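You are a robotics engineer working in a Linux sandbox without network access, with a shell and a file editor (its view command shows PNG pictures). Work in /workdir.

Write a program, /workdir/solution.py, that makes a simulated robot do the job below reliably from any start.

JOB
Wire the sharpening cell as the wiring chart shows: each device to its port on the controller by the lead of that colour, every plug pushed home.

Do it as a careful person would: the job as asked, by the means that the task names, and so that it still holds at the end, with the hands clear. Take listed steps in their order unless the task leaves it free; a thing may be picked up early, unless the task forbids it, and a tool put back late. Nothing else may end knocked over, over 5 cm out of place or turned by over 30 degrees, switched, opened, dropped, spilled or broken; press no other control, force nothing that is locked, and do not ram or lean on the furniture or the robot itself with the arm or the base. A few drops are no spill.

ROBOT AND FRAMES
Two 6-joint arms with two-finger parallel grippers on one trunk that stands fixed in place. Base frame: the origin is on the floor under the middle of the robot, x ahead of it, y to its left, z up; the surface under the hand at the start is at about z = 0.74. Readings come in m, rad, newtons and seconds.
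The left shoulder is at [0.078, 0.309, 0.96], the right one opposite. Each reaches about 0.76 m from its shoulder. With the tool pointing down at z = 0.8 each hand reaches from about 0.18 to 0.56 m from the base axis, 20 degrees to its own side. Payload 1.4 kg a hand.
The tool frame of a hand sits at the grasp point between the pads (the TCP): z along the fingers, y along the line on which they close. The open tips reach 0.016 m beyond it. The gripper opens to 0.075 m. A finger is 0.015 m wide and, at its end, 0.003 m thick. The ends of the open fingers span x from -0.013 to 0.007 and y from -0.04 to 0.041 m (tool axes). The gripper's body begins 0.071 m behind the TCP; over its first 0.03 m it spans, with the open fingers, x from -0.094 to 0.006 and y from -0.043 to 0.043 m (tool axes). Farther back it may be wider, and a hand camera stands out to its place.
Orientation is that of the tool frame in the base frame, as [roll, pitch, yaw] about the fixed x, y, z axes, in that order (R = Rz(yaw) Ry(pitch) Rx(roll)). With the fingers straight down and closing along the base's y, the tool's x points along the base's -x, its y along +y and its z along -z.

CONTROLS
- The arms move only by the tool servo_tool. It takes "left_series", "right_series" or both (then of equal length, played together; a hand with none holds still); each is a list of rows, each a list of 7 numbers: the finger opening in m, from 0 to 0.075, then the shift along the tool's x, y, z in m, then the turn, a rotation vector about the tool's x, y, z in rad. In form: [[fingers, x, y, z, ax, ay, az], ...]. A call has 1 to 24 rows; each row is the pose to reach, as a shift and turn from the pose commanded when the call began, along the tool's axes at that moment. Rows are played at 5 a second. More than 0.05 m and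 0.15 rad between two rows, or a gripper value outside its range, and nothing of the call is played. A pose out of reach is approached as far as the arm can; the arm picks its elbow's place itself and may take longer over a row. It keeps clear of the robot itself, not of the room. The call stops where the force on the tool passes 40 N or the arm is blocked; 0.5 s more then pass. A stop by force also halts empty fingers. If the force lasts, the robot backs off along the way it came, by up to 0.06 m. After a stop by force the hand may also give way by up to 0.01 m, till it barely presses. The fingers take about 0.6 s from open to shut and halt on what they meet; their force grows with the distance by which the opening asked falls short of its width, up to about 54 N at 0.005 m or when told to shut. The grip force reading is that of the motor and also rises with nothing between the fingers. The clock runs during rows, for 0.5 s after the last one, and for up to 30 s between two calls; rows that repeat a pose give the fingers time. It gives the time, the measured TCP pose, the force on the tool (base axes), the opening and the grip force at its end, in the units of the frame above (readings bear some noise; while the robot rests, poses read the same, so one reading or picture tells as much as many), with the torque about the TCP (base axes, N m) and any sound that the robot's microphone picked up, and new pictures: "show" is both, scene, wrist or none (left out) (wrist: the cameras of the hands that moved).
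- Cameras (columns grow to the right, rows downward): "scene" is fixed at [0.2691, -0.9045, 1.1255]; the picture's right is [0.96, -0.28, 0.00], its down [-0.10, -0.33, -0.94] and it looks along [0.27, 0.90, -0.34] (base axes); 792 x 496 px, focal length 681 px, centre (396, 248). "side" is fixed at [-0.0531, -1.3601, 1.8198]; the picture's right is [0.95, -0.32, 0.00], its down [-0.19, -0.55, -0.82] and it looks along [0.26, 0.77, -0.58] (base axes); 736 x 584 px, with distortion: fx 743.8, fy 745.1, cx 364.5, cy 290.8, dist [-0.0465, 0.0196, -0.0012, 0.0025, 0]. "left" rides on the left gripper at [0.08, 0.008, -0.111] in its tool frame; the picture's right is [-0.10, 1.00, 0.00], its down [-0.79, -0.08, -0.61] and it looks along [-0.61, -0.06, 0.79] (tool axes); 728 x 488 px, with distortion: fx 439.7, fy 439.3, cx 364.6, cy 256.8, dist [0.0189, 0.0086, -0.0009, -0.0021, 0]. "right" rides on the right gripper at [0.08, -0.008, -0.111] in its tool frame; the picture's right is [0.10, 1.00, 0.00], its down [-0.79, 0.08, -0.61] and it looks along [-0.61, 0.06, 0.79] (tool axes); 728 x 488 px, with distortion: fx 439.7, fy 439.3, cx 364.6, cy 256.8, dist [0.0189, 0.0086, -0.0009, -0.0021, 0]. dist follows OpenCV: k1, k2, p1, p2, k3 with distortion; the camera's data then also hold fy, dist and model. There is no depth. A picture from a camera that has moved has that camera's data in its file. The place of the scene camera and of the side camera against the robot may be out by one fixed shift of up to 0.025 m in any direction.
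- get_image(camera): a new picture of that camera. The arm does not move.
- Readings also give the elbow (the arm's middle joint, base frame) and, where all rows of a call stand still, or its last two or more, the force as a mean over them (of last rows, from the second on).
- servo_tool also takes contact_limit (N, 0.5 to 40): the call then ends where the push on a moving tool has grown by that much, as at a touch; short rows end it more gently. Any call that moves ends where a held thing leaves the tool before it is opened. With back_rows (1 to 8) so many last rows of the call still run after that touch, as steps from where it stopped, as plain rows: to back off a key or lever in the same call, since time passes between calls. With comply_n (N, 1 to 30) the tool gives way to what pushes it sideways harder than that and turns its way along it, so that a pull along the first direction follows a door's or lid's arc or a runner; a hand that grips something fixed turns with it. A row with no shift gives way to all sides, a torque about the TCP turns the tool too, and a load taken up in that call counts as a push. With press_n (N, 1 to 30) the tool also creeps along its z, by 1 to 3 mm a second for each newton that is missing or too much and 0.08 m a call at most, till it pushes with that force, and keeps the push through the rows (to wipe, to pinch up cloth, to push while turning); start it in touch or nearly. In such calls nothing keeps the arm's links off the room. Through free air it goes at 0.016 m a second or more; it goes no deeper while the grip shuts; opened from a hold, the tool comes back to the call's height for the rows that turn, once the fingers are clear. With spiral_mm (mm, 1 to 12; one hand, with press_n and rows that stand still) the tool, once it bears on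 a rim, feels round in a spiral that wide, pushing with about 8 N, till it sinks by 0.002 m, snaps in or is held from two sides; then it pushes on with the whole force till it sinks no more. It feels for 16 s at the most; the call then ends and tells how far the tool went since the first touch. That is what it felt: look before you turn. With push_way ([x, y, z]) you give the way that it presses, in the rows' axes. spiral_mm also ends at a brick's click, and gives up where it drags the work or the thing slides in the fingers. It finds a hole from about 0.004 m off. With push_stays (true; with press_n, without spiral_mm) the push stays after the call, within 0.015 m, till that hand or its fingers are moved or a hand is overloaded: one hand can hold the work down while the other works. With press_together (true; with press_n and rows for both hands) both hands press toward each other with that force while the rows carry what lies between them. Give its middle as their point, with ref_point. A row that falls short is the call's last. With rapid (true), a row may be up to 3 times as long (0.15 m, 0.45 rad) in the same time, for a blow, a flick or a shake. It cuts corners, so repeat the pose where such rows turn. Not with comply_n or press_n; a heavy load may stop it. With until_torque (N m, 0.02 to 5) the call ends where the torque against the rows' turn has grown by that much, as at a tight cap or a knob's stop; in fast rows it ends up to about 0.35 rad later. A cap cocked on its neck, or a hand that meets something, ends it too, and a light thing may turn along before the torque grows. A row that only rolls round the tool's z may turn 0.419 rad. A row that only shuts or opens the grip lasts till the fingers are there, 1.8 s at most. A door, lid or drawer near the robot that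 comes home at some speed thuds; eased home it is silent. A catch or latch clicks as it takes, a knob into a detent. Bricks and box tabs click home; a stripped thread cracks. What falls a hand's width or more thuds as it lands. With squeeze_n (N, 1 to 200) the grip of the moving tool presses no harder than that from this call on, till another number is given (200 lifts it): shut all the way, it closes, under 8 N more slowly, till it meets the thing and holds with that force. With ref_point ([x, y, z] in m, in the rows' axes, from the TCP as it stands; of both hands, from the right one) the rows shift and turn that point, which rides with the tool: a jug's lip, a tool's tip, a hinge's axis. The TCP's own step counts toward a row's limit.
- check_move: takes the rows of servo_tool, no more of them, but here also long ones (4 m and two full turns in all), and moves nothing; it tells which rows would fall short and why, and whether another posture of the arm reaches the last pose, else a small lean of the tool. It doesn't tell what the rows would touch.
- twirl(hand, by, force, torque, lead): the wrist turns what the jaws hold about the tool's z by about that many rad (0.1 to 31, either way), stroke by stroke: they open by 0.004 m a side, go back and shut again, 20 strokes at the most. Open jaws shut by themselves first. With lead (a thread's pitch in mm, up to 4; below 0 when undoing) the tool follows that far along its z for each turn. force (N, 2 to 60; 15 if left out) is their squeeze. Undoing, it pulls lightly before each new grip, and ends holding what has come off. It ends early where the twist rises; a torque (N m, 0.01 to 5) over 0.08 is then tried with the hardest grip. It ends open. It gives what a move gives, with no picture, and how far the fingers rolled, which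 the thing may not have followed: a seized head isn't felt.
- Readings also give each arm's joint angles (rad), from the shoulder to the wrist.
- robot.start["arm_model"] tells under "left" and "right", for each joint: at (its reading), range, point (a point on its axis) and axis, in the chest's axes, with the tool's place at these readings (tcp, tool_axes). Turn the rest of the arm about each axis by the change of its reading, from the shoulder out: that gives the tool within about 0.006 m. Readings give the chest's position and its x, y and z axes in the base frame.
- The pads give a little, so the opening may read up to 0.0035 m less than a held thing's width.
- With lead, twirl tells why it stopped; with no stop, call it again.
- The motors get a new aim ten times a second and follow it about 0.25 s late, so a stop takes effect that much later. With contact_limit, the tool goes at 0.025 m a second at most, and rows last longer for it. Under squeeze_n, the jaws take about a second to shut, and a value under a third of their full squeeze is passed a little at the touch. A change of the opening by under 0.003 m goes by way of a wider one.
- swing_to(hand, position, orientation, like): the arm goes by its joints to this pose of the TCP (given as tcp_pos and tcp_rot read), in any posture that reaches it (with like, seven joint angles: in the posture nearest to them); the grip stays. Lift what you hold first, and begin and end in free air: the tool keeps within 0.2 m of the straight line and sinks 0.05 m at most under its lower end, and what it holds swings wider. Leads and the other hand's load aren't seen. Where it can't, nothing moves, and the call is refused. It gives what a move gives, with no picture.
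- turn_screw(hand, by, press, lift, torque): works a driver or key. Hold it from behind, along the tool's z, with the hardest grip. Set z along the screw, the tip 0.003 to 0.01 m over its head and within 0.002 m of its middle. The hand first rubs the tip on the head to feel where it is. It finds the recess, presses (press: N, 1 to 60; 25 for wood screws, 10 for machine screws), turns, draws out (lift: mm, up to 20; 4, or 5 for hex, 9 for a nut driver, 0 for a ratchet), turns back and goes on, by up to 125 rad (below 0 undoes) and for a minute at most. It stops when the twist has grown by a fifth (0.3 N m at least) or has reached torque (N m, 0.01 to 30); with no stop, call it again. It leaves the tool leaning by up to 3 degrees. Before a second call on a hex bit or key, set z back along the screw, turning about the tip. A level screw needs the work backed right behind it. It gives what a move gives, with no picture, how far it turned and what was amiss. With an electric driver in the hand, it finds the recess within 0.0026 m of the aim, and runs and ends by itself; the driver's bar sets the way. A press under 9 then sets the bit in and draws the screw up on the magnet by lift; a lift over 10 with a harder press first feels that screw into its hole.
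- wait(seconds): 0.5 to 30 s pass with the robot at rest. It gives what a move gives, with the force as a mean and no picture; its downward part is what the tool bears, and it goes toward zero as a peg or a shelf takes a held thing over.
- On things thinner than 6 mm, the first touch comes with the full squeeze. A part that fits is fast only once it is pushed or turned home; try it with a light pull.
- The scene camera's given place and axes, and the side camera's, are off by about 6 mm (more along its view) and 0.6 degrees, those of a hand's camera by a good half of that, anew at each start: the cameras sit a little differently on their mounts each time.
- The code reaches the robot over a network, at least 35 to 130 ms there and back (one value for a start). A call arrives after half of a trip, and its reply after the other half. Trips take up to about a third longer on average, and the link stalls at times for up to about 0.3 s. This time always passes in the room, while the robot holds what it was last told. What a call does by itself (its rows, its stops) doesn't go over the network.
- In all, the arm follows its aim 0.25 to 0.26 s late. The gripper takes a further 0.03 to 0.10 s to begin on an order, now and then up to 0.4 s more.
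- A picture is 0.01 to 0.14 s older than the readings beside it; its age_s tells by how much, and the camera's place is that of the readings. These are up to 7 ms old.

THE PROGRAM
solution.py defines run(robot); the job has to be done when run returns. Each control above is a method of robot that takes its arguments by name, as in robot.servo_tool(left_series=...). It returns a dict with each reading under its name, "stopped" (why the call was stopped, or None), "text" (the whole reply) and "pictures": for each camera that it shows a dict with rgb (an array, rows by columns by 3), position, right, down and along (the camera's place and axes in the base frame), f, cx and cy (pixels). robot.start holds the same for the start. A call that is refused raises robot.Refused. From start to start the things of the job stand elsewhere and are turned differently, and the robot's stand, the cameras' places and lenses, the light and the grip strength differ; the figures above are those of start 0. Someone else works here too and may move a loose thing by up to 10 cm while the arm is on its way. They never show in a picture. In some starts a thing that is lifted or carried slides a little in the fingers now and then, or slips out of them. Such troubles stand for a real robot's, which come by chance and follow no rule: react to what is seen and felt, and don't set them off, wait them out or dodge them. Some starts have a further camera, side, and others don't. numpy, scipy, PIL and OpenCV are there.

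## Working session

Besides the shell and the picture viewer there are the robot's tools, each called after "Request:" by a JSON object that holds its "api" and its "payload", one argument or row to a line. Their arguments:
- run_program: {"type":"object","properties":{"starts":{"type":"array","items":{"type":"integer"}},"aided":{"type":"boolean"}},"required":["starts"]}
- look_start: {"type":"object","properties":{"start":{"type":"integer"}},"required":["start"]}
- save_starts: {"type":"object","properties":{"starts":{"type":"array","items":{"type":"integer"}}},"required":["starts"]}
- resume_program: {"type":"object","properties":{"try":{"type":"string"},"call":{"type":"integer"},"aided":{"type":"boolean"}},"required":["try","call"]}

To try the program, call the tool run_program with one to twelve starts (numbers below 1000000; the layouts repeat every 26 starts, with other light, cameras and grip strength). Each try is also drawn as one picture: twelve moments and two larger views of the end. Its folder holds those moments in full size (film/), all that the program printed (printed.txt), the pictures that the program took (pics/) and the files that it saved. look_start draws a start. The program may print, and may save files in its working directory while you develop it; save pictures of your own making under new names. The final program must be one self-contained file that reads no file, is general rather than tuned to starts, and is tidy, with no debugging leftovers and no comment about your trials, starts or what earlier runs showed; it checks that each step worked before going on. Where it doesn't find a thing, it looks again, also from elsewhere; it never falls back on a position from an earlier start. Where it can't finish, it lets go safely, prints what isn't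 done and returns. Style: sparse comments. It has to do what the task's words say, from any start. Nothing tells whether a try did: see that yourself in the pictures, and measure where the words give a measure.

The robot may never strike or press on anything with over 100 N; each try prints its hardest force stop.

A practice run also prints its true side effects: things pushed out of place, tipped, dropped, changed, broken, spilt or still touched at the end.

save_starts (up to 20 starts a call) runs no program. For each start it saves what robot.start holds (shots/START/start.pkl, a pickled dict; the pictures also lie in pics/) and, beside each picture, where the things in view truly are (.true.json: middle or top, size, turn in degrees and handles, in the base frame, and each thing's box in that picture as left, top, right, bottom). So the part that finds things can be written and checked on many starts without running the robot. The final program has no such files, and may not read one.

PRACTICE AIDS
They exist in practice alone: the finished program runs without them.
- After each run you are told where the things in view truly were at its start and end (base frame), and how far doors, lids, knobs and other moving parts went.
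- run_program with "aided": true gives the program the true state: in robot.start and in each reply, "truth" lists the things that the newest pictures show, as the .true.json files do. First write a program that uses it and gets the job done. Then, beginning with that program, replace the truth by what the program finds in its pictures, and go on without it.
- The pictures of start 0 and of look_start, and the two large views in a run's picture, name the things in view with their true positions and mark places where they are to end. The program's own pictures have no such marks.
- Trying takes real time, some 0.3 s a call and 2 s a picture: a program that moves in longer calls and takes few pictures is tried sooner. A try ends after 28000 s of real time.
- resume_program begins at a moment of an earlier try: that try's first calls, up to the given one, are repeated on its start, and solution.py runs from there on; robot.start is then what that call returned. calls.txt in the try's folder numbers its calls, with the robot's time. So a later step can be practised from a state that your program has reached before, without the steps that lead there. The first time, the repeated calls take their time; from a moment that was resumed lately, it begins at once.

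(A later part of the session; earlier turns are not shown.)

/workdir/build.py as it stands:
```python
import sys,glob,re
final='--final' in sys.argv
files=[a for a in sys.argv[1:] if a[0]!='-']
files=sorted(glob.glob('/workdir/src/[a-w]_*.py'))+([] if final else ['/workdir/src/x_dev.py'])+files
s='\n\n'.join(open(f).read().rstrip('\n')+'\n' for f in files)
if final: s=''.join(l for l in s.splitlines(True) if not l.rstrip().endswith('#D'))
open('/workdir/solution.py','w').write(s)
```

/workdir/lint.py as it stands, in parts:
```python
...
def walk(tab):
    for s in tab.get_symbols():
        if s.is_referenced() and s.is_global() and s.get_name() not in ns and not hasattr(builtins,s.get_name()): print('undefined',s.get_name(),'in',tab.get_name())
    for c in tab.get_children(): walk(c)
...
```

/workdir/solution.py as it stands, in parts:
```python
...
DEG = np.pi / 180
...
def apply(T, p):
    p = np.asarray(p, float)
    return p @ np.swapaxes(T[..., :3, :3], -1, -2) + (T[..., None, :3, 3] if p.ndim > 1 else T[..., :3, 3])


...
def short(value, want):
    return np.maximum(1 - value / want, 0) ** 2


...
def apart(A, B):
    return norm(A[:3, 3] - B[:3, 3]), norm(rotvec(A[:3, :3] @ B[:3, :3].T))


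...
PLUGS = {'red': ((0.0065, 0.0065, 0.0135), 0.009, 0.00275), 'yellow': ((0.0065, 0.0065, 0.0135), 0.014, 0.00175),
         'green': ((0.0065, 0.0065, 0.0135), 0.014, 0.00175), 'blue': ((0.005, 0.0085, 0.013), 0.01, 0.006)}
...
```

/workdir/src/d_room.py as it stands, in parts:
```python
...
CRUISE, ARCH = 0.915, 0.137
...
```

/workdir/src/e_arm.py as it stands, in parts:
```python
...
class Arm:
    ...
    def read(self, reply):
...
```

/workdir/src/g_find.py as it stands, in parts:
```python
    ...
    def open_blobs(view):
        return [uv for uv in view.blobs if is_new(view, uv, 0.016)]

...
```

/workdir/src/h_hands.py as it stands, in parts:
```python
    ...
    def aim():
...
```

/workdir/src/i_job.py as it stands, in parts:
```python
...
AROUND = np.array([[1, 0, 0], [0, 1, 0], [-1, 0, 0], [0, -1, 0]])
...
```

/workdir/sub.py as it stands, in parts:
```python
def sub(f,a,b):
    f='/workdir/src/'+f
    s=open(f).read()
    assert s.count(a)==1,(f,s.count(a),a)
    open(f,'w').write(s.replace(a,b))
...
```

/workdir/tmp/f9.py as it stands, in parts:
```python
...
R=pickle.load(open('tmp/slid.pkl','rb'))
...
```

```bash
cd /workdir && awk 'length>120 {print FILENAME":"FNR": "$0}' src/[a-i]_*.py | grep -v "#D$"; sed -n 140,291p src/b_vision.py; sed -n 53,196p src/c_calib.py
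```

```text
src/d_room.py:73:         # Of the lead in hand: its seated end, and in the plug's and the room's axes the way that its cable should curve.
src/d_room.py:93:                 depth = np.where(np.abs(y) < abs(SOCKETS[a] - SOCKETS[b]) / 2 + 0.03, ARCH - np.hypot(x, z - 0.025), depth)
src/e_arm.py:230:                     hand=self.hand, position=self.aim[:3, 3].tolist(), like=list(self.reply[self.hand + '_joint angles']),
src/f_plan.py:101:         cost = np.where(phi > 0, np.maximum(118 - phi / DEG, 0) / 10, np.hypot(1, np.maximum(phi / DEG + 77, 0) / 8)) ** 2
src/f_plan.py:122:     cost += (strain(arm, T, 2 * half[1] + SPREAD)[0] + end_on(phi) + (lift / 0.004) ** 2 + np.where(lift > 0.007, np.inf, 0)
src/f_plan.py:157:     k, turn, lean = grid(np.arange(len(places)), np.array([-20, 0, 20, 160, 180, 200]) * DEG, np.arange(-2, 4) * 12 * DEG)
src/f_plan.py:177:         for open_giver, open_taker, back_giver, back_taker in ((0, 0, 0, 0), (0, 0.5, 0, 0), (0, 1, 0, 0), (0, 1, 0, 0.01),
src/f_plan.py:185:                           placed(backed(H @ inv(G), 0.03 - back), hand_lumps(taker.side)[2:])).min() for back in (0, 0.03))
src/f_plan.py:186:         cost.append(8 * short(worst, 1) + 6 * short(bodies, 0.025) + 2 * (G[1, :3] @ H[1, :3]) ** 2 if worst > 0.1 else np.inf)
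src/f_plan.py:238:             P = frame(Rot.from_rotvec(noise[:, :3]).as_matrix() @ P[again, :3, :3], P[again, :3, 3] + 0.1 * noise[:, 3:])
src/f_plan.py:264:         hidden = np.maximum(hidden, short(np.maximum(arm.room.clearance(np.insert(sight, 3, 0, axis=3)).min(0), 0), 0.015))
src/g_find.py:26:     masks = {colour: cv2.morphologyEx(lead_mask(view, colour, room), cv2.MORPH_OPEN, np.ones((2, 2))) for colour in PLUGS}
src/g_find.py:146:         pairs = [(*crossing_point(last, uv, view, other), view, other) for view in views[:-1] for other in open_blobs(view)]
src/g_find.py:234:     """How high a picture shows a plug above its socket, and the weight of that; no weight if it is not upright there."""
src/g_find.py:307:     """Notes where the chart stands; returns the port and the device at the ends of each line that a picture shows clearly.
src/h_hands.py:38:         moved = max((fit(*move, 0.002, max(tipping, 0.025)) for move in moves), key=lambda option: option[0], default=[0])
src/h_hands.py:147:         costs = costs + [np.min(crowding(taker, G, giver, rear[good], colour) + later[good], initial=np.inf) for G in grips]
src/h_hands.py:406:     k, share, yaw, pitch = grid(np.arange(len(places)), (1.0, 0.75, 0.5), np.arange(-1, 2) * 30 * DEG, np.arange(3) * 15 * DEG)
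src/i_job.py:26:         self.cal = Calibration(chains, {hand: inv(chain.fk(chain.q0)) @ views[hand].T for hand, chain in chains.items()})
src/i_job.py:57:                 poses = frame(attitude(arm.side * yaw * DEG, lean * DEG, arm.side * side * DEG), apply(self.cal.row, places))
src/i_job.py:75:                 options.append((cost + sum(view.hand != arm.hand for view in earlier[-1:]) + apart(arm.T, T)[0], arm, T))
src/i_job.py:210:         seated = [self.cal.socket(name) - 0.04 * EX for name in self.wiring[colour] if behind and name in self.room.plugged]
src/i_job.py:214:             views += filter(None, [self.look_at(centre + np.vstack([0.08 * AROUND, 0.01 * AROUND]), 0.3, views, min(k, 1) * 0.5)])
src/i_job.py:259:         """Counts those plugs as loose that are not seen home in their sockets and, if strict, those that felt springy."""
            patch = weight.sum() * (self.T[2, 3] - TOP) ** 2 / self.f.prod()
            found.append([*self.project([*middle, TOP]), *middle, length, width, patch / (length * width),
                          abs(axes[0, 1])])
        return np.array(found).reshape(-1, 8)


def outline_field(view, colour, centre, reach):
    """Signed distance (px, positive outside) to the colour's outline around a pixel."""
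    lo = np.clip(np.floor(centre - reach), 0, view.size - 8).astype(int)
    hi = np.clip(np.ceil(centre + reach), lo + 8, view.size).astype(int)
    zoom = 3
    tint = cv2.resize(view.tint(colour)[lo[1]:hi[1], lo[0]:hi[0]], None, fx=zoom, fy=zoom,
                      interpolation=cv2.INTER_LINEAR)
    mask = (tint > 0.5).astype(np.uint8)
    outside = np.minimum(cv2.distanceTransform(1 - mask, cv2.DIST_L2, 5), 500)
    within = np.minimum(cv2.distanceTransform(mask, cv2.DIST_L2, 5), 500)
    field = cv2.GaussianBlur(np.where(mask, 0.5 - within, outside - 0.5).astype(np.float32) / zoom, (0, 0), 1.5)
    return lambda uv: sample(field, (uv - lo + 0.5) * zoom - 0.5)


def plug_outline(view, colour, C):
    """The silhouette of a plug at C in the camera: points in the plug, outward normals, and radii round the points."""
    half, pin, pin_half = PLUGS[colour]
    corners = CORNERS * (np.array(half) - BEVEL)
    uv = view.pixels(apply(C, corners))
    hull = cv2.convexHull(uv.astype(np.float32), returnPoints=False).ravel()
    scale = view.f[0] / max(C[2, 3], 0.02)
    sides = np.roll(uv[hull], -1, axis=0) - uv[hull]
    angles = np.arctan2(-sides[:, 0], sides[:, 1])
    rows = []
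    for a, b, side, angle, before in zip(hull, np.roll(hull, -1), sides, angles, np.roll(angles, 1)):
        count, bend = int(np.ceil(norm(side) / scale / 0.0013)), (angle - before) % (2 * np.pi)
        rows += [[*corners[a] + (corners[b] - corners[a]) * (k + 0.5) / count, angle, BEVEL] for k in range(count)]
        rows += [[*corners[a], before + bend * share, 0.95 * BEVEL] for share in (0.2, 0.5, 0.8) if 0.6 < bend < 3]
    body = len(rows)
    ends = view.pixels(apply(C, np.outer([-half[2] - 0.012, -half[2], half[2], half[2] + pin], EZ)))
    along = np.arctan2(*(ends[2] - ends[1])[::-1])
    rows = np.array(rows + [[0, 0, -half[2] - behind, along + way * np.pi / 2, radius]
                            for behind, radius in BOOT for way in (-1, 1)])
    points, normals, radii = rows[:, :3], np.c_[np.cos(rows[:, 3]), np.sin(rows[:, 3])], rows[:, 4]
    at = view.pixels(apply(C, points)) + normals * (radii * scale)[:, None]
    keep = segment_distance(at, ends[0], ends[1]) > 0.0042 * scale
    keep[body:] = ((at[body:, None] - uv[hull]) * np.c_[np.cos(angles), np.sin(angles)]).sum(2).max(1) > 0.003 * scale
    if C[:3, 2] @ (C[:3, 3] + C[:3, 2] * half[2]) < 0:
        keep &= segment_distance(at, ends[2], ends[3]) > (pin_half + 0.0006) * scale
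    return points[keep], normals[keep], radii[keep]


def hull_mask(view, points):
    """A mask of what lies between some points, given in the camera's frame."""
    outline = cv2.convexHull(np.round(view.pixels(points)).astype(np.int32))
    return cv2.fillConvexPoly(np.zeros(view.sat.shape, np.uint8), outline, 1)


def silhouette(view, colour, C, margin):
    """A mask of the body of a plug at C in the camera, widened by a margin."""
    return hull_mask(view, apply(C, CORNERS * (np.array(PLUGS[colour][0]) + margin)))


def aligned(view, colour, P, reach):
    """Shifts a plug's pose across the line of sight to where the picture has the most of its outline."""
    C = inv(view.T) @ P
    points, normals, radii = plug_outline(view, colour, C)
    scale = view.scale(P[:3, 3])
    steps = np.arange(-reach, reach, 0.0007)
    shifts = np.stack(np.meshgrid(steps, steps), -1).reshape(-1, 1, 2)
    uv = view.pixels(apply(C, points)) + (normals * radii[:, None] + shifts) * scale
    inner, outer = (sample(view.tint(colour), uv + normals * out * scale) for out in (-0.001, 0.001))
    best = ((inner - outer).mean(1) - 0.04 * np.linalg.norm(shifts[:, 0], axis=1) / reach).argmax()
    return shifted(P, view.T[:3, :2] @ shifts[best, 0])


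def lacking(view, colour, C):
    """The share of the rim of a plug at C in the camera at which a picture plainly shows something else."""
    points, normals, radii = plug_outline(view, colour, C)
    P = apply(C, points)
    uv = view.pixels(P) + normals * ((radii - 0.0015) * view.f[0] / P[:, 2])[:, None]
    plain = view.inside(uv) & ~view.covered(P) & (sample(view.val, uv) > 0.3) & (sample(view.foreign(colour), uv) < 0.5)
    found = (sample(view.tint(colour), uv) > 0.3) | (sample(view.sat * view.hued(colour), uv) > 0.24)
    return ((plain & ~found).sum() + 0.5) / (plain.sum() + 0.5)


def fit_plug(views, colour, T0, sigma, cameras=None, loose=0.004):
    """Fits the plug's pose (z toward the pin, y across its width) to its outlines.

    sigma is the allowed spread of shift and turn along the axes of the frame that T0 is given in;
    the cameras after the first may be out of place by loose, and each outline may be a little fat or thin.
    Returns the pose, the share of the outline that agrees, and the share that is seen to disagree.
    """
    cameras = [inv(c) for c in (cameras or [v.T for v in views])]
    fields = []
    for view, cam in zip(views, cameras):
        p = apply(cam, T0[:3, 3])
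        fields.append(outline_field(view, colour, view.pixels(p), 0.045 * view.f[0] / max(p[2], 0.05)))
    sigma = np.r_[sigma, [1e-6] * 3, FAT, ([loose] * 3 + [FAT]) * (len(views) - 1)]
    x = np.zeros(len(sigma))
    agree = disagree = 0.0
    for slack in (0.004, 0.004, 0.003, 0.003, 0.002, 0.002, 0.001, 0.001, 0.0006, 0.0006, 0.0005, 0.0005):
        T = frame(rot(x[3:6]) @ T0[:3, :3], T0[:3, 3] + x[:3])
        H, g, good, bad = np.diag(sigma ** -2.0), x / sigma ** 2, [], []
        for k, (view, cam, field) in enumerate(zip(views, cameras, fields)):
            at = np.r_[:6, 6 + 4 * k:10 + 4 * k]
            C = cam @ shifted(T, x[at[6:9]])
            points, normals, radii = plug_outline(view, colour, C)
            if len(points) < 4:
                return T, 0.0, 1.0
            P = apply(C, points)
            scale = view.f[0] / np.maximum(P[:, 2], 0.02)
            uv = view.pixels(P) + normals * (radii * scale + x[at[9]] - THIN)[:, None]
            r = field(uv)
            slope = np.c_[field(uv + [1, 0]) - field(uv - [1, 0]), field(uv + [0, 1]) - field(uv - [0, 1])] / 2
            facing = (slope * normals).sum(1)
            screened = (sample(view.val, uv - normals) < 0.3) | (sample(view.foreign(colour), uv - normals) > 0.5)
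            hidden = (~view.inside(uv, 1) | (r > 1.0) & screened
                      | (r > -1.0) & view.covered(P + np.insert(normals, 2, 0, axis=1) * radii[:, None]))
            weight = ~hidden * (facing > 0.3) / (1 + (r / np.maximum(slack * scale, 0.8)) ** 2)
            dP = np.c_[normals, -(normals * P[:, :2]).sum(1) / P[:, 2]] * scale[:, None] @ cam[:3, :3]
            J = np.c_[dP, np.cross(points @ T[:3, :3].T, dP), dP, np.ones(len(r))]
            H[np.ix_(at, at)] += J.T @ (J * weight[:, None])
            g[at] += J.T @ (weight * r)
            close = np.abs(r) < np.maximum(0.0007 * scale, 1.1)
            good.append(close & ~hidden)
            bad.append(~close & ~hidden)
            view.fitted = C
            view.fat, view.res = x[at[9]], (points, normals, r, weight)  #D
        if len(views) == 1 and slack > 0.001:
            # Stray edges would draw the plug along the line of sight.
            ray = unit(C[:3, 3]) @ cam[:3, :3]
            H[:3, :3] += 1e10 * np.outer(ray, ray)
        step = np.linalg.solve(H, -g)
        x += step / max(1.0, norm(step[:3]) / 0.008, norm(step[3:6]) / 0.3)
        agree, disagree = np.concatenate(good).mean(), np.concatenate(bad).mean()
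    return frame(rot(x[3:6]) @ T0[:3, :3], T0[:3, 3] + x[:3]), float(agree), float(disagree)


def fingertips(grey, expected):
    """Pixels of the two open fingers' tips, or None where they do not stand out."""
    found = []
    for uv in expected:
        x, y = np.round(uv).astype(int) - 40
        patch = cv2.resize(grey[y:y + 90, x:x + 80], None, fx=4, fy=4, interpolation=cv2.INTER_LINEAR)
        ground, finger = np.median(patch[:60]), np.percentile(patch[-60:], 8)
        if ground < 1.8 * finger:
            return None
        _, labels = cv2.connectedComponents((patch < (ground + finger) / 2).astype(np.uint8))
        v, u = np.nonzero(labels == labels[-20, np.argmin(patch[-20])])
        end = v < v.min() + 12
        if v.min() < 8 or np.ptp(u[end]) > 64:
            return None
        found.append([x + (u[end].mean() + 0.5) / 4 - 0.5, y + v.min() / 4 - 0.5])
    return np.array(found)


class Calibration:
    """Finds the row's place and each arm's errors from the sockets and vents that the hand cameras see.

    Per arm: five terms for each joint (offset, give under weight, play by motion, play by weight, scale),
    then the turn and shift of the camera's mount, and the shift and tilt of the arm's foot.
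    """
    MEAN = np.r_[np.zeros(6), 0, 0.001, 0.002, 0.005, 0.002, 0, 0, -0.001, -0.001, -0.001, -0.001, -0.001,
                 0, 0, 0, 0.002, 0.003, 0, np.zeros(17)]
    SPREAD = np.r_[0.015, 0.02, 0.02, 0.035, 0.03, 0.035, 1e-5, 0.001, 0.002, 0.006, 0.006, 1e-5, [0.0006] * 6,
                   1e-5, 1e-5, 1e-5, 0.002, 0.002, 1e-5, [0.005] * 6, [0.006] * 3, [0.003] * 3,
                   0.008, 0.004, 0.003, 0.003, 0.002]

    def __init__(self, chains, mounts):
        self.chains, self.mounts = chains, mounts
        self.x = {hand: self.MEAN.copy() for hand in chains}
        self.place = None
        self.sights, self.tips, self.brightest = [], {}, {}

    @property
    def row(self):
        return frame(np.eye(3), [*self.place, 0])

    def socket(self, name):
        return apply(self.row, [0, SOCKETS[name], TOP])

    def terms(self, hand, q, way=0.0):
        chain = self.chains[hand]
        tau = chain.weight_torque(q)
        return np.array([np.ones(6), tau, way * np.ones(6), np.tanh(tau / 0.05), q - chain.square])

    def error(self, hand, terms):
        return (self.x[hand][:30].reshape(5, 6) * terms).sum(0)

    def foot(self, hand):
        x, p = self.x[hand], self.chains[hand].point[0]
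        R = rot([x[39], x[40], 0])
        return frame(R, p - R @ p + x[36:39])

    def tool(self, hand, q, way=0.0):
        return self.foot(hand) @ self.chains[hand].fk(q + self.error(hand, self.terms(hand, q, way)))

    def mount(self, hand):
        return self.mounts[hand] @ frame(rot(self.x[hand][30:33]), self.x[hand][33:36])

    def joints(self, hand, T):
        """Motor angles that truly put the tool at T."""
        true = self.chains[hand].ik(inv(self.foot(hand)) @ T)
        if np.isnan(true).any():
            return true
        q = true - self.x[hand][:6]
        return true - self.error(hand, self.terms(hand, q))

    def locate(self, view):
        view.mount = self.mount(view.hand)
        view.tool = self.tool(view.hand, view.q, view.way)
        view.T = view.tool @ view.mount

    def learn(self, view):
        """Uses the marks in a picture; returns how many were recognised."""
        marks = view.marks()
        known = sum(s[0] == view.hand for s in self.sights)
        if self.place is None:
            pairs = search_marks(marks)
            if np.sum(pairs[:, 0] < len(SOCKETS)) < 4 or len(pairs) < 9:
                return 0
            self.place = np.mean(marks[pairs[:, 1], 2:4] - MARKS[pairs[:, 0], :2], axis=0)
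        else:
            places = apply(self.row, MARKS)
            pairs = search_marks(marks, places, 0.06 if known < 1 else 0.018 if known < 3 else 0.01)
            if len(pairs) < (7 if known < 1 else 2):
                pairs = match_marks(marks, places, 0.005 if known >= 3 else 0.0)
                pairs = pairs[pairs[:, 0] < len(SOCKETS)]
        if not len(pairs):
            return 0
        self.sights.append((view.hand, view.q, self.terms(view.hand, view.q, view.way), MARKS[pairs[:, 0]],
                            (marks[pairs[:, 1], :2] - view.c) / view.f))
        self.solve(6 if known < 3 else 2)
        self.locate(view)
        return len(pairs)

    def learn_tips(self, hand, view):
        """Places the camera on the hand by the open fingers' tips, which stay dark while the ground changes."""
        mount = self.mounts[hand]
        self.brightest[hand] = np.maximum(self.brightest.get(hand, 0), np.minimum(view.grey, 0.9))
        tips = fingertips(self.brightest[hand], view.pixels(apply(inv(mount), FINGERTIPS)))
        if tips is None:
            return
        tips = (tips - view.c) / view.f
        rays = np.c_[tips, np.ones(2)] @ mount[:3, :3].T
        depths = np.linalg.lstsq(np.c_[-rays[0], rays[1]], FINGERTIPS[1] - FINGERTIPS[0], rcond=None)[0]
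        off = mount[:3, 3] + rays * depths[:, None] - FINGERTIPS
        self.off = off  #D
        if norm(off[1] - off[0]) < 0.001 and norm(off[0]) < 0.013:
            self.tips[hand] = tips

    @staticmethod
    def residual(P, seen):
        """Image residual of points in the camera frame, with its slopes by the points and by the mount."""
        slope = np.zeros((len(P), 2, 3))
        slope[:, 0, 0] = slope[:, 1, 1] = 1 / P[:, 2]
        slope[:, :, 2] = -P[:, :2] / P[:, 2:] ** 2
        by_mount = np.concatenate([np.cross(slope, P[:, None]), -slope], 2)
        return (P[:, :2] / P[:, 2:] - seen).ravel(), slope, by_mount.reshape(-1, 6)

    def solve(self, rounds):
        hands, n = list(self.chains), len(self.MEAN)
        spread = np.r_[self.SPREAD, self.SPREAD, 1.0, 1.0]
        for _ in range(rounds):
            H = np.diag(spread ** -2.0)
            g = np.r_[self.x[hands[0]] - self.MEAN, self.x[hands[1]] - self.MEAN, 0, 0] / spread ** 2
            self.misfit = []
            poses = {hand: (self.foot(hand), self.mount(hand)) for hand in hands}
            for hand, q, terms, model, seen in self.sights:
                foot, mount = poses[hand]
                T, points, axes = self.chains[hand].links(q + self.error(hand, terms))
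                points, axes = apply(foot, points[[0, 1, 2, 3, 4, 5, 0, 0]]), np.r_[axes @ foot[:3, :3].T, [EX, EY]]
                cam, P = foot @ T @ mount, apply(self.row, model)
                r, slope, by_mount = self.residual(apply(inv(cam), P), seen)
                slope = slope @ cam[:3, :3].T
                by_axis = -np.einsum('nak,njk->naj', slope, np.cross(axes, P[:, None] - points)).reshape(-1, 8)
                slope = slope.reshape(-1, 3)
                J = np.c_[np.tile(by_axis[:, :6], 5) * terms.ravel(), by_mount, -slope, by_axis[:, 6:], slope[:, :2]]
                # The marks of one picture share that posture's own small joint errors.
                shared = by_axis[:, :6] * 0.0012
                noise = np.full(len(r), 0.001 ** 2)
                for _ in range(2):
                    W = np.linalg.inv(np.diag(noise) + shared @ shared.T)
                    noise = 0.001 ** 2 * (1 + np.abs(noise * (W @ r)) / 0.002)
                W /= 1 + np.sqrt(r @ W @ r / len(r)) / 4
                at = np.r_[np.arange(n) + n * hands.index(hand), 2 * n, 2 * n + 1]
                H[np.ix_(at, at)] += J.T @ W @ J
                g[at] += J.T @ W @ r
                self.misfit.append(r)
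            for k, hand in enumerate(hands):
                if hand in self.tips:
                    r, _, J = self.residual(apply(inv(poses[hand][1]), FINGERTIPS), self.tips[hand])
                    at = n * k + np.arange(30, 36)
                    H[np.ix_(at, at)] += J.T @ J / 0.0012 ** 2
                    g[at] += J.T @ r / 0.0012 ** 2
            step = np.linalg.solve(H, -g)
            for k, hand in enumerate(hands):
                self.x[hand] = self.x[hand] + step[n * k:n * k + n]
            self.place = self.place + step[-2:]
```

```bash
cd /workdir && cp solution.py tmp/before.py && cat > tmp/attrs.py <<'E'
import ast,collections
t=ast.parse(open('/workdir/solution.py').read())
st=collections.Counter(); ld=collections.Counter()
for n in ast.walk(t):
    if isinstance(n,ast.Attribute): (st if isinstance(n.ctx,ast.Store) else ld)[n.attr]+=1
print('attrs',[(a,st[a],ld[a]) for a in st if ld[a]<=1])
names=collections.Counter(n.id for n in ast.walk(t) if isinstance(n,ast.Name) and isinstance(n.ctx,ast.Load))
for n in ast.walk(t):
    if isinstance(n,(ast.FunctionDef,ast.ClassDef)) and not names[n.name] and not ld[n.name] and n.name not in('run','__init__'): print('unused def',n.name)
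    if isinstance(n,ast.FunctionDef):
        L={m.id for m in ast.walk(n) if isinstance(m,ast.Name) and isinstance(m.ctx,ast.Load)}
        S={m.id for m in ast.walk(n) if isinstance(m,ast.Name) and isinstance(m.ctx,ast.Store)}|{a.arg for a in n.args.args}
        u=S-L-{'_','self'}
        if u: print('unused local',n.name,u)
for n in t.body:
    if isinstance(n,ast.Assign):
        for m in ast.walk(n.targets[0]):
            if isinstance(m,ast.Name) and not names[m.id]: print('unused const',m.id)
E
python3 tmp/attrs.py; sed -n 226,233p src/e_arm.py; sed -n '99,103p;121,125p;156,158p;174,187p;236,239p;262,265p' src/f_plan.py
```

```text
attrs [('blobs', 1, 1), ('T0', 1, 1), ('popped', 3, 1), ('hue', 1, 1), ('misfit', 1, 1)]
unused local order {'places'}
            self.aim_q = self.slide(self.motors, np.array([shift, 0, shift]))[-1].copy()
            self.aim = self.chain.fk(self.aim_q)
            try:
                reply = self.robot.swing_to(
                    hand=self.hand, position=self.aim[:3, 3].tolist(), like=list(self.reply[self.hand + '_joint angles']),
                    orientation=Rot.from_matrix(self.aim[:3, :3]).as_euler('xyz').tolist())
            except self.robot.Refused:
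                continue
    phi, psi, skew = grid(np.arange(-175, 181, 5) * DEG, np.arange(24) * 15 * DEG, np.arange(-2, 3) * 13 * DEG)
    if front:
        cost = np.where(phi > 0, np.maximum(118 - phi / DEG, 0) / 10, np.hypot(1, np.maximum(phi / DEG + 77, 0) / 8)) ** 2
    else:
        cost = (np.maximum(phi / DEG - 108, 0) / 11) ** 2 + (np.maximum(-76 - phi / DEG, 0) / 6) ** 2
    T = shifted(T, np.outer(lift, EZ))
    cost += (strain(arm, T, 2 * half[1] + SPREAD)[0] + end_on(phi) + (lift / 0.004) ** 2 + np.where(lift > 0.007, np.inf, 0)
             + 1.5 * np.sin(2 * psi) ** 2 + (skew / 0.27) ** 2 + (R[:, 2, 1] / 0.28) ** 2
             + (np.arcsin(R[:, 2, 0]) + 10 * DEG) ** 2 / 0.8 ** 2
             + 3 * blocked(P[:3, 3] + 0 * T[:, :3, 3], apply(T, arm.camera), arm.room.blocks(), 0.0)
                     + (0 if arm.room.anchor is None else 100 * short(norm(place - arm.room.anchor), 0.12)))
    k, turn, lean = grid(np.arange(len(places)), np.array([-20, 0, 20, 160, 180, 200]) * DEG, np.arange(-2, 4) * 12 * DEG)
    R = attitude(np.array(yaws)[k] + turn, lean)
    cost = []
    for G in grips:
        worst = np.inf
        for open_giver, open_taker, back_giver, back_taker in ((0, 0, 0, 0), (0, 0.5, 0, 0), (0, 1, 0, 0), (0, 1, 0, 0.01),
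                                                               (0, 1, 0, 0.025), (1, 0, 0, 0), (1, 0, 0.012, 0)):
            a = hand_balls(giver.side, round(width_in(colour, H) + open_giver * SPREAD, 4), True)
            b = hand_balls(taker.side, round(width_in(colour, G) + open_taker * SPREAD, 4), True)
            want = 0.004 + 0.07 * (0.032 - a[:, 2, None] - b[:, 2])
            worst = min(worst, (gaps(placed(backed(np.eye(4), back_giver), a),
                                     placed(backed(H @ inv(G), back_taker), b)) / want).min())
        bodies = min(gaps(placed(backed(np.eye(4), back), hand_lumps(giver.side)[2:]),
                          placed(backed(H @ inv(G), 0.03 - back), hand_lumps(taker.side)[2:])).min() for back in (0, 0.03))
        cost.append(8 * short(worst, 1) + 6 * short(bodies, 0.025) + 2 * (G[1, :3] @ H[1, :3]) ** 2 if worst > 0.1 else np.inf)
    return np.array(cost)
            again = np.tile(best, 30)
            noise = rng.normal(size=(len(again), 6)) * spread * (np.arange(len(again)) >= len(best))[:, None]
            P = frame(Rot.from_rotvec(noise[:, :3]).as_matrix() @ P[again, :3, :3], P[again, :3, 3] + 0.1 * noise[:, 3:])
            k = k[again]
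        hidden = np.clip(np.max([x - 0.68, -0.47 - y, y + 0.2 - 1.2 * x, y - 0.2], axis=0) / 0.1, 0, 1)
        sight = targets + np.linspace(0.1, 0.6, 7)[:, None, None, None] * (cameras[:, None, :3, 3] - targets)
        hidden = np.maximum(hidden, short(np.maximum(arm.room.clearance(np.insert(sight, 3, 0, axis=3)).min(0), 0), 0.015))
        cost[ok] += 5 * hidden.mean(1) + np.where(arm.clearance(q[ok], alone=True) > 0.02, 0, np.inf)
```

```bash
cd /workdir && cat > tmp/e2.py <<'E'
from sub import *
sub('c_calib.py',"            self.misfit = []\n","")
sub('c_calib.py',"                self.misfit.append(r)\n","")
sub('d_room.py',"# Of the lead in hand: its seated end, and in the plug's and the room's axes the way that its cable should curve.",
 "# Of the lead in hand: its seated end, and the way its cable should curve, in the plug's and the room's axes.")
sub('d_room.py',"/ 2 + 0.03, ARCH - np.hypot(x, z - 0.025), depth)","/ 2 + 0.03,\n                                 ARCH - np.hypot(x, z - 0.025), depth)")
sub('e_arm.py',"""position=self.aim[:3, 3].tolist(), like=list(self.reply[self.hand + '_joint angles']),
""","""position=self.aim[:3, 3].tolist(),
                    like=list(self.reply[self.hand + '_joint angles']),
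""")
sub('f_plan.py',"np.maximum(118 - phi / DEG, 0) / 10, np.hypot","np.maximum(118 - phi / DEG, 0) / 10,\n                        np.hypot")
sub('f_plan.py',"""(lift / 0.004) ** 2 + np.where(lift > 0.007, np.inf, 0)
             + 1.5 * np.sin(2 * psi) ** 2 + (skew / 0.27) ** 2 + (R[:, 2, 1] / 0.28) ** 2
             + (np.arcsin""","""(lift / 0.004) ** 2
             + np.where(lift > 0.007, np.inf, 0) + 1.5 * np.sin(2 * psi) ** 2 + (skew / 0.27) ** 2
             + (R[:, 2, 1] / 0.28) ** 2 + (np.arcsin""")
sub('f_plan.py',"160, 180, 200]) * DEG, np.arange(-2, 4) * 12 * DEG)","160, 180, 200]) * DEG,\n                         np.arange(-2, 4) * 12 * DEG)")
sub('f_plan.py',"""in ((0, 0, 0, 0), (0, 0.5, 0, 0), (0, 1, 0, 0), (0, 1, 0, 0.01),
                                                               (0, 1, 0, 0.025), (1, 0, 0, 0), (1, 0, 0.012, 0)):""",
"""in ((0, 0, 0, 0), (0, 0.5, 0, 0), (0, 1, 0, 0),
                                                               (0, 1, 0, 0.01), (0, 1, 0, 0.025),
                                                               (1, 0, 0, 0), (1, 0, 0.012, 0)):""")
sub('f_plan.py',"[2:])).min() for back in (0, 0.03))","[2:])).min()\n                     for back in (0, 0.03))")
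sub('f_plan.py',"H[1, :3]) ** 2 if worst > 0.1 else np.inf)","H[1, :3]) ** 2\n                    if worst > 0.1 else np.inf)")
sub('f_plan.py',"@ P[again, :3, :3], P[again, :3, 3]","@ P[again, :3, :3],\n                      P[again, :3, 3]")
sub('f_plan.py',"hidden = np.maximum(hidden, short(np.maximum(arm.room","hidden = np.maximum(hidden,\n                            short(np.maximum(arm.room")
sub('g_find.py',"np.ones((2, 2))) for colour in PLUGS}","np.ones((2, 2)))\n             for colour in PLUGS}")
sub('g_find.py',"view, other) for view in views[:-1] for other in open_blobs(view)]","view, other)\n                 for view in views[:-1] for other in open_blobs(view)]")
sub('g_find.py',"and the weight of that; no weight if it is not upright there.","and the weight of that: none if it is not upright there.")
sub('g_find.py',"Notes where the chart stands; returns the port and the device at the ends of each line that a picture shows clearly.",
  "Notes where the chart stands; returns the port and the device of each line that a picture shows clearly.")
sub('h_hands.py',"for move in moves), key=lambda option: option[0], default=[0])","for move in moves),\n                    key=lambda option: option[0], default=[0])")
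sub('h_hands.py',"initial=np.inf) for G in grips]","initial=np.inf)\n                         for G in grips]")
sub('h_hands.py',"(1.0, 0.75, 0.5), np.arange(-1, 2) * 30 * DEG, np.arange(3) * 15 * DEG)","(1.0, 0.75, 0.5), np.arange(-1, 2) * 30 * DEG,\n                                np.arange(3) * 15 * DEG)")
sub('i_job.py',"@ views[hand].T for hand, chain in chains.items()})","@ views[hand].T\n                                        for hand, chain in chains.items()})")
sub('i_job.py',"arm.side * side * DEG), apply(self.cal.row, places))","arm.side * side * DEG),\n                              apply(self.cal.row, places))")
sub('i_job.py',"+ apart(arm.T, T)[0], arm, T))","+ apart(arm.T, T)[0],\n                                arm, T))")
sub('i_job.py',"for name in self.wiring[colour] if behind and name","for name in self.wiring[colour]\n                  if behind and name")
sub('i_job.py',"0.01 * AROUND]), 0.3, views, min(k, 1) * 0.5)])","0.01 * AROUND]), 0.3, views,\n                                                min(k, 1) * 0.5)])")
sub('i_job.py',"Counts those plugs as loose that are not seen home in their sockets and, if strict, those that felt springy.",
 "Counts plugs as loose that are not seen home in their sockets and, if strict, those that felt springy.")
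E
PYTHONPATH=$PYTHONPATH:. python3 tmp/e2.py && python3 build.py --final && awk 'length>120' solution.py; python3 - <<'E'
import ast,difflib
a,b=[ast.unparse(ast.parse(open(f).read())).splitlines() for f in('/workdir/tmp/before.py','/workdir/solution.py')]
print('\n'.join(l[:150] for l in difflib.unified_diff(a,b,n=0,lineterm='')))
E
cat src/e_arm.py
```

```text
--- 
+++ 
@@ -564 +563,0 @@
-            self.misfit = []
@@ -585 +583,0 @@
-                self.misfit.append(r)
@@ -1445 +1443 @@
-    """How high a picture shows a plug above its socket, and the weight of that; no weight if it is not upright there."""
+    """How high a picture shows a plug above its socket, and the weight of that: none if it is not upright there."""
@@ -1507 +1505 @@
-    """Notes where the chart stands; returns the port and the device at the ends of each line that a picture shows clearly.
+    """Notes where the chart stands; returns the port and the device of each line that a picture shows clearly.
@@ -2115 +2113 @@
-        """Counts those plugs as loose that are not seen home in their sockets and, if strict, those that felt springy."""
+        """Counts plugs as loose that are not seen home in their sockets and, if strict, those that felt springy."""
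OPEN = 0.075
TAIL, LEASH = np.array([0, 0, -0.05]), 0.26
# How far a joint's aim must lead it before it moves, backward and forward: unloaded, and per N m of load.
FRICTION = np.array([[-9.5, -7.5, -9.0, -9.5, -11.0, -11.0], [9.0, 5.8, 5.0, 8.0, 11.0, 10.5]]) / 1000
LOAD_FRICTION = np.array([[0, -2.4, -1.6, -12.0, -45.0, 0], [0, 1.7, 1.8, 8.5, 42.0, 0]]) / 1000
PLAY = np.array([0.003, 0, 0, 0, 0, 0])
JITTER = np.array([0.0015, 0.0028, 0.0038, 0.003, 0.0022, 0.0022])
MOST_LOAD = np.array([0.02, 0.025, 0.025, 0.06, 0.06, 0.03])
SUBSETS = np.array([[k >> j & 1 for j in range(6)] for k in range(1, 64)])
STIFFNESS = np.array([80.0, 80, 80, 10, 10, 10])


class Setback(Exception):
    """A step did not work out; the job may try again."""


class Awkward(Setback):
    """A plug cannot be picked up as it lies."""


TROUBLE = (Setback, ArithmeticError, LookupError, TypeError, ValueError, cv2.error)


def attempt(step, *arguments):
    """Carries out a step; returns whether it worked."""
    try:
        step(*arguments)
    except TROUBLE:
        say('ATTEMPT failed', sys.exc_info()[1], '' if isinstance(sys.exc_info()[1], Setback) else 'CRASH ' + traceback.format_exc()[-900:].replace('\n', '|'))  #D
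        return False
    return True


class Arm:
    """One arm, driven through its joints' friction. Poses are true ones, by the calibration."""

    def __init__(self, robot, hand, chain, room):
        self.robot, self.hand, self.chain, self.room, self.cal = robot, hand, chain, room, room.cal
        self.other = self.plug = None
        self.side = 1 if hand == 'left' else -1
        self.camera = hand_lumps(self.side)[-1, :3]
        self.q, self.motors, self.way = chain.q0.copy(), chain.q0.copy(), np.zeros(6)
        self.aim, self.aim_q = chain.fk(chain.q0), chain.q0.copy()
        self.grit, self.load = np.ones((2, 6)), np.zeros(6)
        self.opening, self.snapped, self.springy = OPEN, False, False
        self.read(robot.start)

    def read(self, reply):
        hand = self.hand
        q = np.array(reply[hand + '_joint angles'])[JOINTS]
        T, J = self.chain.jacobian(q)
        R = Rot.from_euler('xyz', reply[hand + '_tcp_rot']).as_matrix()
        trust = np.array([1 / 0.00015] * 3 + [1 / 0.001] * 3)
        e = np.r_[reply[hand + '_tcp_pos'] - T[:3, 3], rotvec(R @ T[:3, :3].T)] * trust
        J = J * trust[:, None]
        q = q + np.linalg.solve(J.T @ J + np.eye(6) / 0.0008 ** 2, J.T @ e)
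        # Which side of its play each joint lies on: the one that it is pulled to, or else as far as it has crossed.
        lag = self.aim_q - q
        self.way = np.where(np.abs(lag) > 0.006, np.sign(lag), np.clip(self.way + (q - self.motors) / 0.003, -1, 1))
        self.motors, self.q, self.reply = q, q - PLAY * self.way, reply
        self.gap = reply[hand + '_finger_gap']
        self.snapped |= 'snap' in str(reply.get('heard'))
        self.room.popped |= 'pop' in str(reply.get('heard'))

    @property
    def T(self):
        return self.cal.tool(self.hand, self.q, self.way)

    def joints(self, T, margin=0.03):
        q = self.cal.joints(self.hand, T)
        return q if self.chain.margin(q) > margin else None

    def postures(self, T):
        return self.chain.ik(inv(self.cal.foot(self.hand)) @ T) - self.cal.x[self.hand][:6]

    def lumps(self, q):
        """For many postures: the tool's pose, and spheres: 6 round the hand, 4 the forearm and 4 the upper arm."""
        T, points = self.chain.skeleton(q + self.cal.x[self.hand][:6])
        foot = self.cal.foot(self.hand)
        T, points = foot @ T, apply(foot, points)
        elbow, shoulder = points[:, :1], np.r_[self.chain.foot, self.chain.shoulder[1]]
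        fore = elbow + np.linspace(0, 1, 4)[:, None] * (points[:, 1:2] - elbow)
        upper = shoulder + np.linspace(0, 0.75, 4)[:, None] * (elbow - shoulder)
        return T, np.concatenate([placed(T, hand_lumps(self.side)), np.insert(fore, 3, 0.05, axis=2),
                                  np.insert(upper, 3, (0.07, 0.055, 0.055, 0.055), axis=2)], 1)

    def admitted(self, q):
        """For many postures: whether the robot lets the camera come that near to its stand."""
        camera = apply(self.chain.skeleton(q)[0], self.camera)
        return (camera[:, 0] > 0.195) | (camera[:, 2] > 0.88) | (np.abs(camera[:, 1]) > 0.46)

    def bent(self, q, points, force):
        """For many postures: the aims with which a point of the tool bears down with a force."""
        heights = [(self.chain.skeleton(q + 0.001 * d)[0] @ np.insert(points, 3, 1, axis=1)[..., None])[:, 2, 0]
                   for d in np.eye(7, 6)]
        return q - (heights[:6] - heights[6]).T / 0.001 * force / STIFFNESS

    def clearance(self, q, alone=False):
        """For many postures: how far the arm is from the room, from itself and, unless alone, from the other arm."""
        T, lumps = self.lumps(q)
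        hand = np.concatenate([placed(T, hand_balls(self.side, round(self.opening, 3))[::3]), lumps[:, 3:6]], 1)
        if self.plug is not None:
            hand = np.concatenate([hand, placed(T @ self.plug, np.array([[0, 0, 0.02, 0.012]]))], 1)
        parts = np.concatenate([hand, lumps[:, 6:10]], 1)
        room = np.minimum(self.room.clearance(parts), parts[..., 2] - parts[..., 3] - TABLE).min(1)
        own = np.concatenate([lumps[:, 10:13] - np.outer((0, 0.005, 0.01), (0, 0, 0, 1)),
                              0 * lumps[:, :1] + [*self.chain.foot, 0.9, 0.075]], 1)
        other = 1.0 if alone else gaps(lumps, self.other.lumps(self.other.q[None])[1]).min((1, 2))
        return np.minimum(np.minimum(room, gaps(hand, own).min((1, 2))), np.where(self.admitted(q), other, -0.01))

    def slide(self, q, shift):
        """Postures that lead from q along a straight shift, the hand leaning where the joints need it."""
        path, count = [q], int(np.ceil(norm(shift) / 0.02))
        for _ in range(count):
            J = self.chain.jacobian(path[-1])[1] * np.array([1, 1, 1, 0.06, 0.06, 0.06])[:, None]
            free = np.ones(6, bool)
            for _ in range(3):
                step = np.linalg.solve((J * free).T @ (J * free) + 3e-5 * np.eye(6), shift / count @ (J * free)[:3])
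                free &= ~((path[-1] + step < self.chain.lo + 0.04) & (step < 0)
                          | (path[-1] + step > self.chain.hi - 0.04) & (step > 0))
            path.append(path[-1] + step * free)
        return path

    def column(self, q, level):
        rise = level - self.cal.tool(self.hand, q)[2, 3]
        return self.slide(q, rise * EZ) if rise > 0.005 else [q]

    def span(self, T):
        """For many poses of the tool: how far the held plug's cable has to reach to its other, seated end."""
        if self.plug is None or self.room.anchor is None:
            return np.zeros(T.shape[:-2])
        return np.linalg.norm(apply(T @ self.plug, TAIL) - self.room.anchor, axis=-1)

    def route(self, start, goal):
        """Two postures by way of which the arm gets from start to goal without touching anything."""
        rng = np.random.default_rng(0)
        ends = np.array([start, goal])
        need = min(0.025, self.clearance(ends).min() - 0.002)
        leash = max(LEASH, self.span(self.lumps(ends)[0]).max() + 0.005)
        share = np.linspace(0, 1, 9)[:-1, None]
        options = []
        for spread, count in ((0, 1), (0.1, 80), (0.2, 120), (0.35, 200), (0.6, 300)):
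            vias = start + np.outer([1 / 3, 2 / 3], goal - start) + spread * rng.normal(size=(count, 2, 6))
            vias = np.clip(vias, self.chain.lo + 0.04, self.chain.hi - 0.04)
            stops = np.insert(vias, [0, 2], ends, axis=1)
            paths = (stops[:, :-1, None] + share * np.diff(stops, axis=1)[:, :, None]).reshape(-1, 6)
            poses = self.lumps(paths)[0].reshape(count, -1, 4, 4)
            places, pull = poses[..., :3, 3], np.maximum(self.span(poses).max(1) - leash, 0)
            cost = (np.linalg.norm(np.diff(places, axis=1), axis=2).sum(1) + 30 * pull
                    + 0.05 * np.linalg.norm(np.diff(stops, axis=1), axis=2).sum(1))
            cost[self.clearance(paths).reshape(count, -1).min(1) < need] = np.inf
            cost[places[..., 2].min(1) < places[0, [0, -1], 2].min() - 0.03] = np.inf
            best = cost.argmin()
            if np.isfinite(cost[best]):
                options.append((cost[best], list(vias[best])))
                if pull[best] < 0.003:
                    break
        if not options:
            raise Setback('the %s arm finds no free way' % self.hand)
        return cheapest(options)[1]

    def climb(self):
        """Goes straight up in short steps; returns whether nothing held the hand down."""
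        for level in np.arange(CRUISE, self.T[2, 3] + 0.015, -0.035)[::-1]:
            path = self.column(self.q, level)
            stopped = self.follow(path, 0.015)
            say('climb', self.hand, level, (self.T - self.cal.tool(self.hand, path[-1]))[:3, 3] * 1e3, np.array(self.reply[self.hand + '_wrist_force']), self.plug is not None)  #D
            if stopped or self.T[2, 3] < self.cal.tool(self.hand, path[-1])[2, 3] - 0.013:
                return False
        return True

    def slip_out(self):
        """Takes the camera low and forward, out from under a cable that arches over it."""
        turn, tip, height = grid(np.arange(-3, 4) * 15 * DEG, np.arange(4) * 12 * DEG, (0.855, 0.87, 0.885, 0.9))
        R = self.T[:3, :3] @ turns(-EY, tip)
        start = apply(self.T, self.camera) * [1, 1, 0] + np.outer(height, EZ) - R @ self.camera
        way = turns(EZ, turn) @ unit(-self.T[:3, 0] * [1, 1, 0])
        poses = frame(R[:, None], start[:, None] + np.linspace(0.02, 0.17, 6)[:, None] * way[:, None])
        paths = self.postures(poses.reshape(-1, 4, 4))
        free = (self.chain.margin(paths) > 0.03) & (self.clearance(np.nan_to_num(paths)) > 0.002)
        ok = free.reshape(len(R), -1).all(1) & (self.span(poses).max(1) < LEASH)
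        say('SLIP OUT', self.hand, self.T[:3, 3], apply(self.T, self.camera), ok.sum())  #D
        if ok.any():
            best = np.where(ok, turn ** 2 + tip ** 2 + 30 * height, np.inf).argmin()
            say('  slip', turn[best] / DEG, tip[best] / DEG, height[best])  #D
            self.follow(paths.reshape(len(R), -1, 6)[best], 0.012)

    def leave(self):
        """Rises from among the seated leads without pulling on them."""
        for _ in range(2):
            if self.room.under_arch(apply(self.T, self.camera)) < -0.08 or self.climb():
                return
            self.slip_out()

    def travel(self, goal, pace=0.035, short_by=(0, 0, 0), level=CRUISE):
        """Goes up, over and down to a pose, or to one that is shifted from it."""
        q = self.joints(goal, 0.0)
        if q is None:
            raise Setback('the %s arm cannot reach a pose' % self.hand)
        self.leave()
        up, down = self.column(self.q, level), self.column(self.slide(q, np.array(short_by))[-1], level)[::-1]
        if self.follow(up[1:] + self.route(up[-1], down[0]) + down, pace):
            raise Setback('the %s arm was stopped on its way' % self.hand)

    def play(self, aims, **options):
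        """Plays joint aims as rows; returns why the robot stopped, or None."""
        for first in range(0, len(aims), 16):
            poses = [self.chain.fk(q) for q in aims[first:first + 16]]
            rows = [[self.opening, *D[:3, 3], *rotvec(D[:3, :3])] for D in (inv(self.aim) @ T for T in poses)]
            try:
                reply = self.robot.servo_tool(**{self.hand + '_series': np.array(rows).tolist()}, **options)
            except self.robot.Refused:
                reply = dict(self.reply, stopped='refused')
            self.aim, self.aim_q = poses[-1], aims[first + len(poses) - 1]
            self.read(reply)
            self.other.read(reply)
            if reply['stopped'] or any('out of reach' in key for key in reply):
                self.other.rest()
                self.rest(() if 'now the measured' in str(reply['stopped']) else (0.005, 0.015, 0.03))
                return reply['stopped'] or 'out of reach'
        return None

    def rest(self, retreats=()):
        """Makes the commanded pose a known one again after a stop, a little farther from the stand if it must be."""
        for shift in (0.0, *retreats):
            self.aim_q = self.slide(self.motors, np.array([shift, 0, shift]))[-1].copy()
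            self.aim = self.chain.fk(self.aim_q)
            try:
                reply = self.robot.swing_to(
                    hand=self.hand, position=self.aim[:3, 3].tolist(),
                    like=list(self.reply[self.hand + '_joint angles']),
                    orientation=Rot.from_matrix(self.aim[:3, :3]).as_euler('xyz').tolist())
            except self.robot.Refused:
                continue
            self.other.read(reply)
            return self.read(reply)
        self.aim, self.aim_q = self.chain.fk(self.motors), self.motors

    def steps(self, start, end, pace):
        """Joint values from start to end, so close that no row passes the pace (m) or the turning limit."""
        count = 1
        while True:
            qs = [start + (end - start) * k / count for k in range(count + 1)]
            poses = [self.chain.fk(q) for q in qs]
            worst = max(max(d / pace, a / min(0.13, 6 * pace)) for d, a in map(apart, poses, poses[1:]))
            if worst <= 1:
                return qs[1:]
            count = max(count + 1, int(np.ceil(count * worst)))

    def slack(self, q):
        return (FRICTION + LOAD_FRICTION * np.abs(self.chain.weight_torque(q))) * self.grit

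    def lead(self, q, step):
        """How far the aims must lie beyond q + step for the joints to make that step."""
        back, forth = self.slack(q)
        return self.load + np.where(step > 0, forth, -back) * np.tanh(step / (0.7 * JITTER))

    def learn_friction(self, before, step):
        """Scales the friction to the lag that a step left; what is beyond that counts as an outer load."""
        lag, moved = self.aim_q - self.load - self.q, (self.q - before) * np.sign(step)
        for grit, edge in zip(self.grit, self.slack(self.q)):
            telling = (step * edge > 0) & ((moved > 0.003) | (lag / edge > 1))
            wanted = grit * np.where(telling, 0.5 + 0.5 * lag / edge, 1)
            kept = np.clip(wanted, 0.5, 1.6)
            self.load = np.clip(self.load + (wanted - kept) * edge / grit, -MOST_LOAD, MOST_LOAD)
            grit[:] = kept

    def follow(self, path, pace=0.03, **options):
        """Goes through motor angles, leading each joint by its friction."""
        aims, last, aim = [], self.q, self.aim_q
        self.grit += (1 - self.grit) * min(0.2 + 2 * norm(path[-1] - last), 0.8)
        self.load = self.load * max(1 - 8 * norm(path[-1] - last), 0)
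        for goal in path:
            step = goal - last
            for q in self.steps(last, goal, pace):
                ahead = np.clip(q + self.lead(q, step), self.chain.lo + 0.002, self.chain.hi - 0.002)
                aims += self.steps(aim, ahead, 0.045)
                last, aim = q, aims[-1]
        before = self.q
        stopped = self.play(aims + [aim], **options)
        if not stopped:
            self.learn_friction(before, step * (np.abs(step) > 0.004))
        return stopped

    def move(self, goal, pace=0.03, within=None):
        """Goes straight to a pose."""
        start = self.T
        d, a = apart(start, goal)
        count = int(np.ceil(max(d / 0.025, a / 0.2, 1)))
        path = [self.joints(between(start, goal, k / count), 0.0) for k in range(1, count + 1)]
        if path[-1] is None:
            raise Setback('the %s arm cannot reach a pose' % self.hand)
        if self.follow([q for q in path if q is not None], pace) or within and self.settle(goal, within):
            raise Setback('the %s arm was stopped on its way' % self.hand)

    def withdraw(self, back, rise=0.0, pace=0.012):
        self.follow(self.slide(self.q, rise * EZ - back * self.T[:3, 2])[1:], pace)

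    def settle(self, goal, within, point=(0, 0, 0.01), tries=7):
        """Nudges the joints until a point of the tool is where the goal pose has it, within so much along each axis."""
        scale = 1 / np.r_[within * np.ones(3), [0.04] * 3]
        for _ in range(tries):
            T = self.T
            e = np.r_[apply(goal, point) - apply(T, point), rotvec(goal[:3, :3] @ T[:3, :3].T)] * scale
            if VERBOSE[0]: say('  settle', e / scale * 1e3, 'lag', (self.aim_q - self.q) * 1e3)  #D
            if norm(e) < 1:
                break
            _, p, a = self.chain.links(self.q)
            J = np.vstack([np.cross(a, apply(T, point) - p).T, a.T]) * scale[:, None] * SUBSETS[:, None]
            Jt = np.swapaxes(J, 1, 2)
            steps = np.linalg.solve(Jt @ J + np.eye(6) * 30, (Jt @ e)[..., None])
            jitter = np.minimum(JITTER, 0.6 * np.abs(steps[..., 0]) + 0.3 * JITTER)
            expected = ((J @ steps)[..., 0] - e) ** 2 + ((J * jitter[:, None]) ** 2).sum(2)
            step = 0.9 * steps[expected.sum(1).argmin(), :, 0]
            before, idle = self.q, np.clip(self.aim_q - self.q, *(self.load + 0.6 * self.slack(self.q)))
            aim = before + np.where(step != 0, step + self.lead(before, step), idle)
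            stopped = self.play(self.steps(self.aim_q, aim, 0.045) + [aim])
            if stopped:
                return stopped
            self.learn_friction(before, step)
        return None

    def press(self, force, point, ahead=0.002):
        """Bears straight down with a point of the tool."""
        T, p, a = self.chain.links(self.q)
        J = np.vstack([np.cross(a, apply(T, point) - p).T, a.T])
        step = np.linalg.solve(J, [0, 0, -ahead, 0, 0, 0])
        aim = self.q + step + self.lead(self.q, step) - J[2] * force / STIFFNESS
        return self.play(self.steps(self.aim_q, aim, 0.018) + [aim])

    def relax(self):
        for share in (0.5, 0.0):
            self.play(self.steps(self.aim_q, self.q + share * (self.aim_q - self.q), 0.018))

    def grip(self, opening, rows=2, **options):
        self.opening = min(opening, OPEN)
        return self.play([self.aim_q] * rows, **options)

    def look(self):
        view = View(self.robot.get_image(camera=self.hand)['pictures'][self.hand])
        view.hand, view.q, view.way = self.hand, self.q.copy(), self.way.copy()
        self.cal.locate(view)
        view.hands = placed(inv(view.T), np.vstack([
            placed(arm.T, hand_balls(arm.side, round(arm.gap + 0.001, 4), True) + [0, 0, 0, margin])
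            for arm, margin in ((self, 0.0007), (self.other, 0.003))]))
        view.blocks = self.room.blocks(plugs=False)
        view.call = CALLS[0]  #D
        return view
```

```bash
cd /workdir && cp -r src old/src_045 && cp solution.py old/final_045.py; md5sum solution.py
```

```text
459b207ef7921ccabb475da0e9e10d9d  solution.py
```

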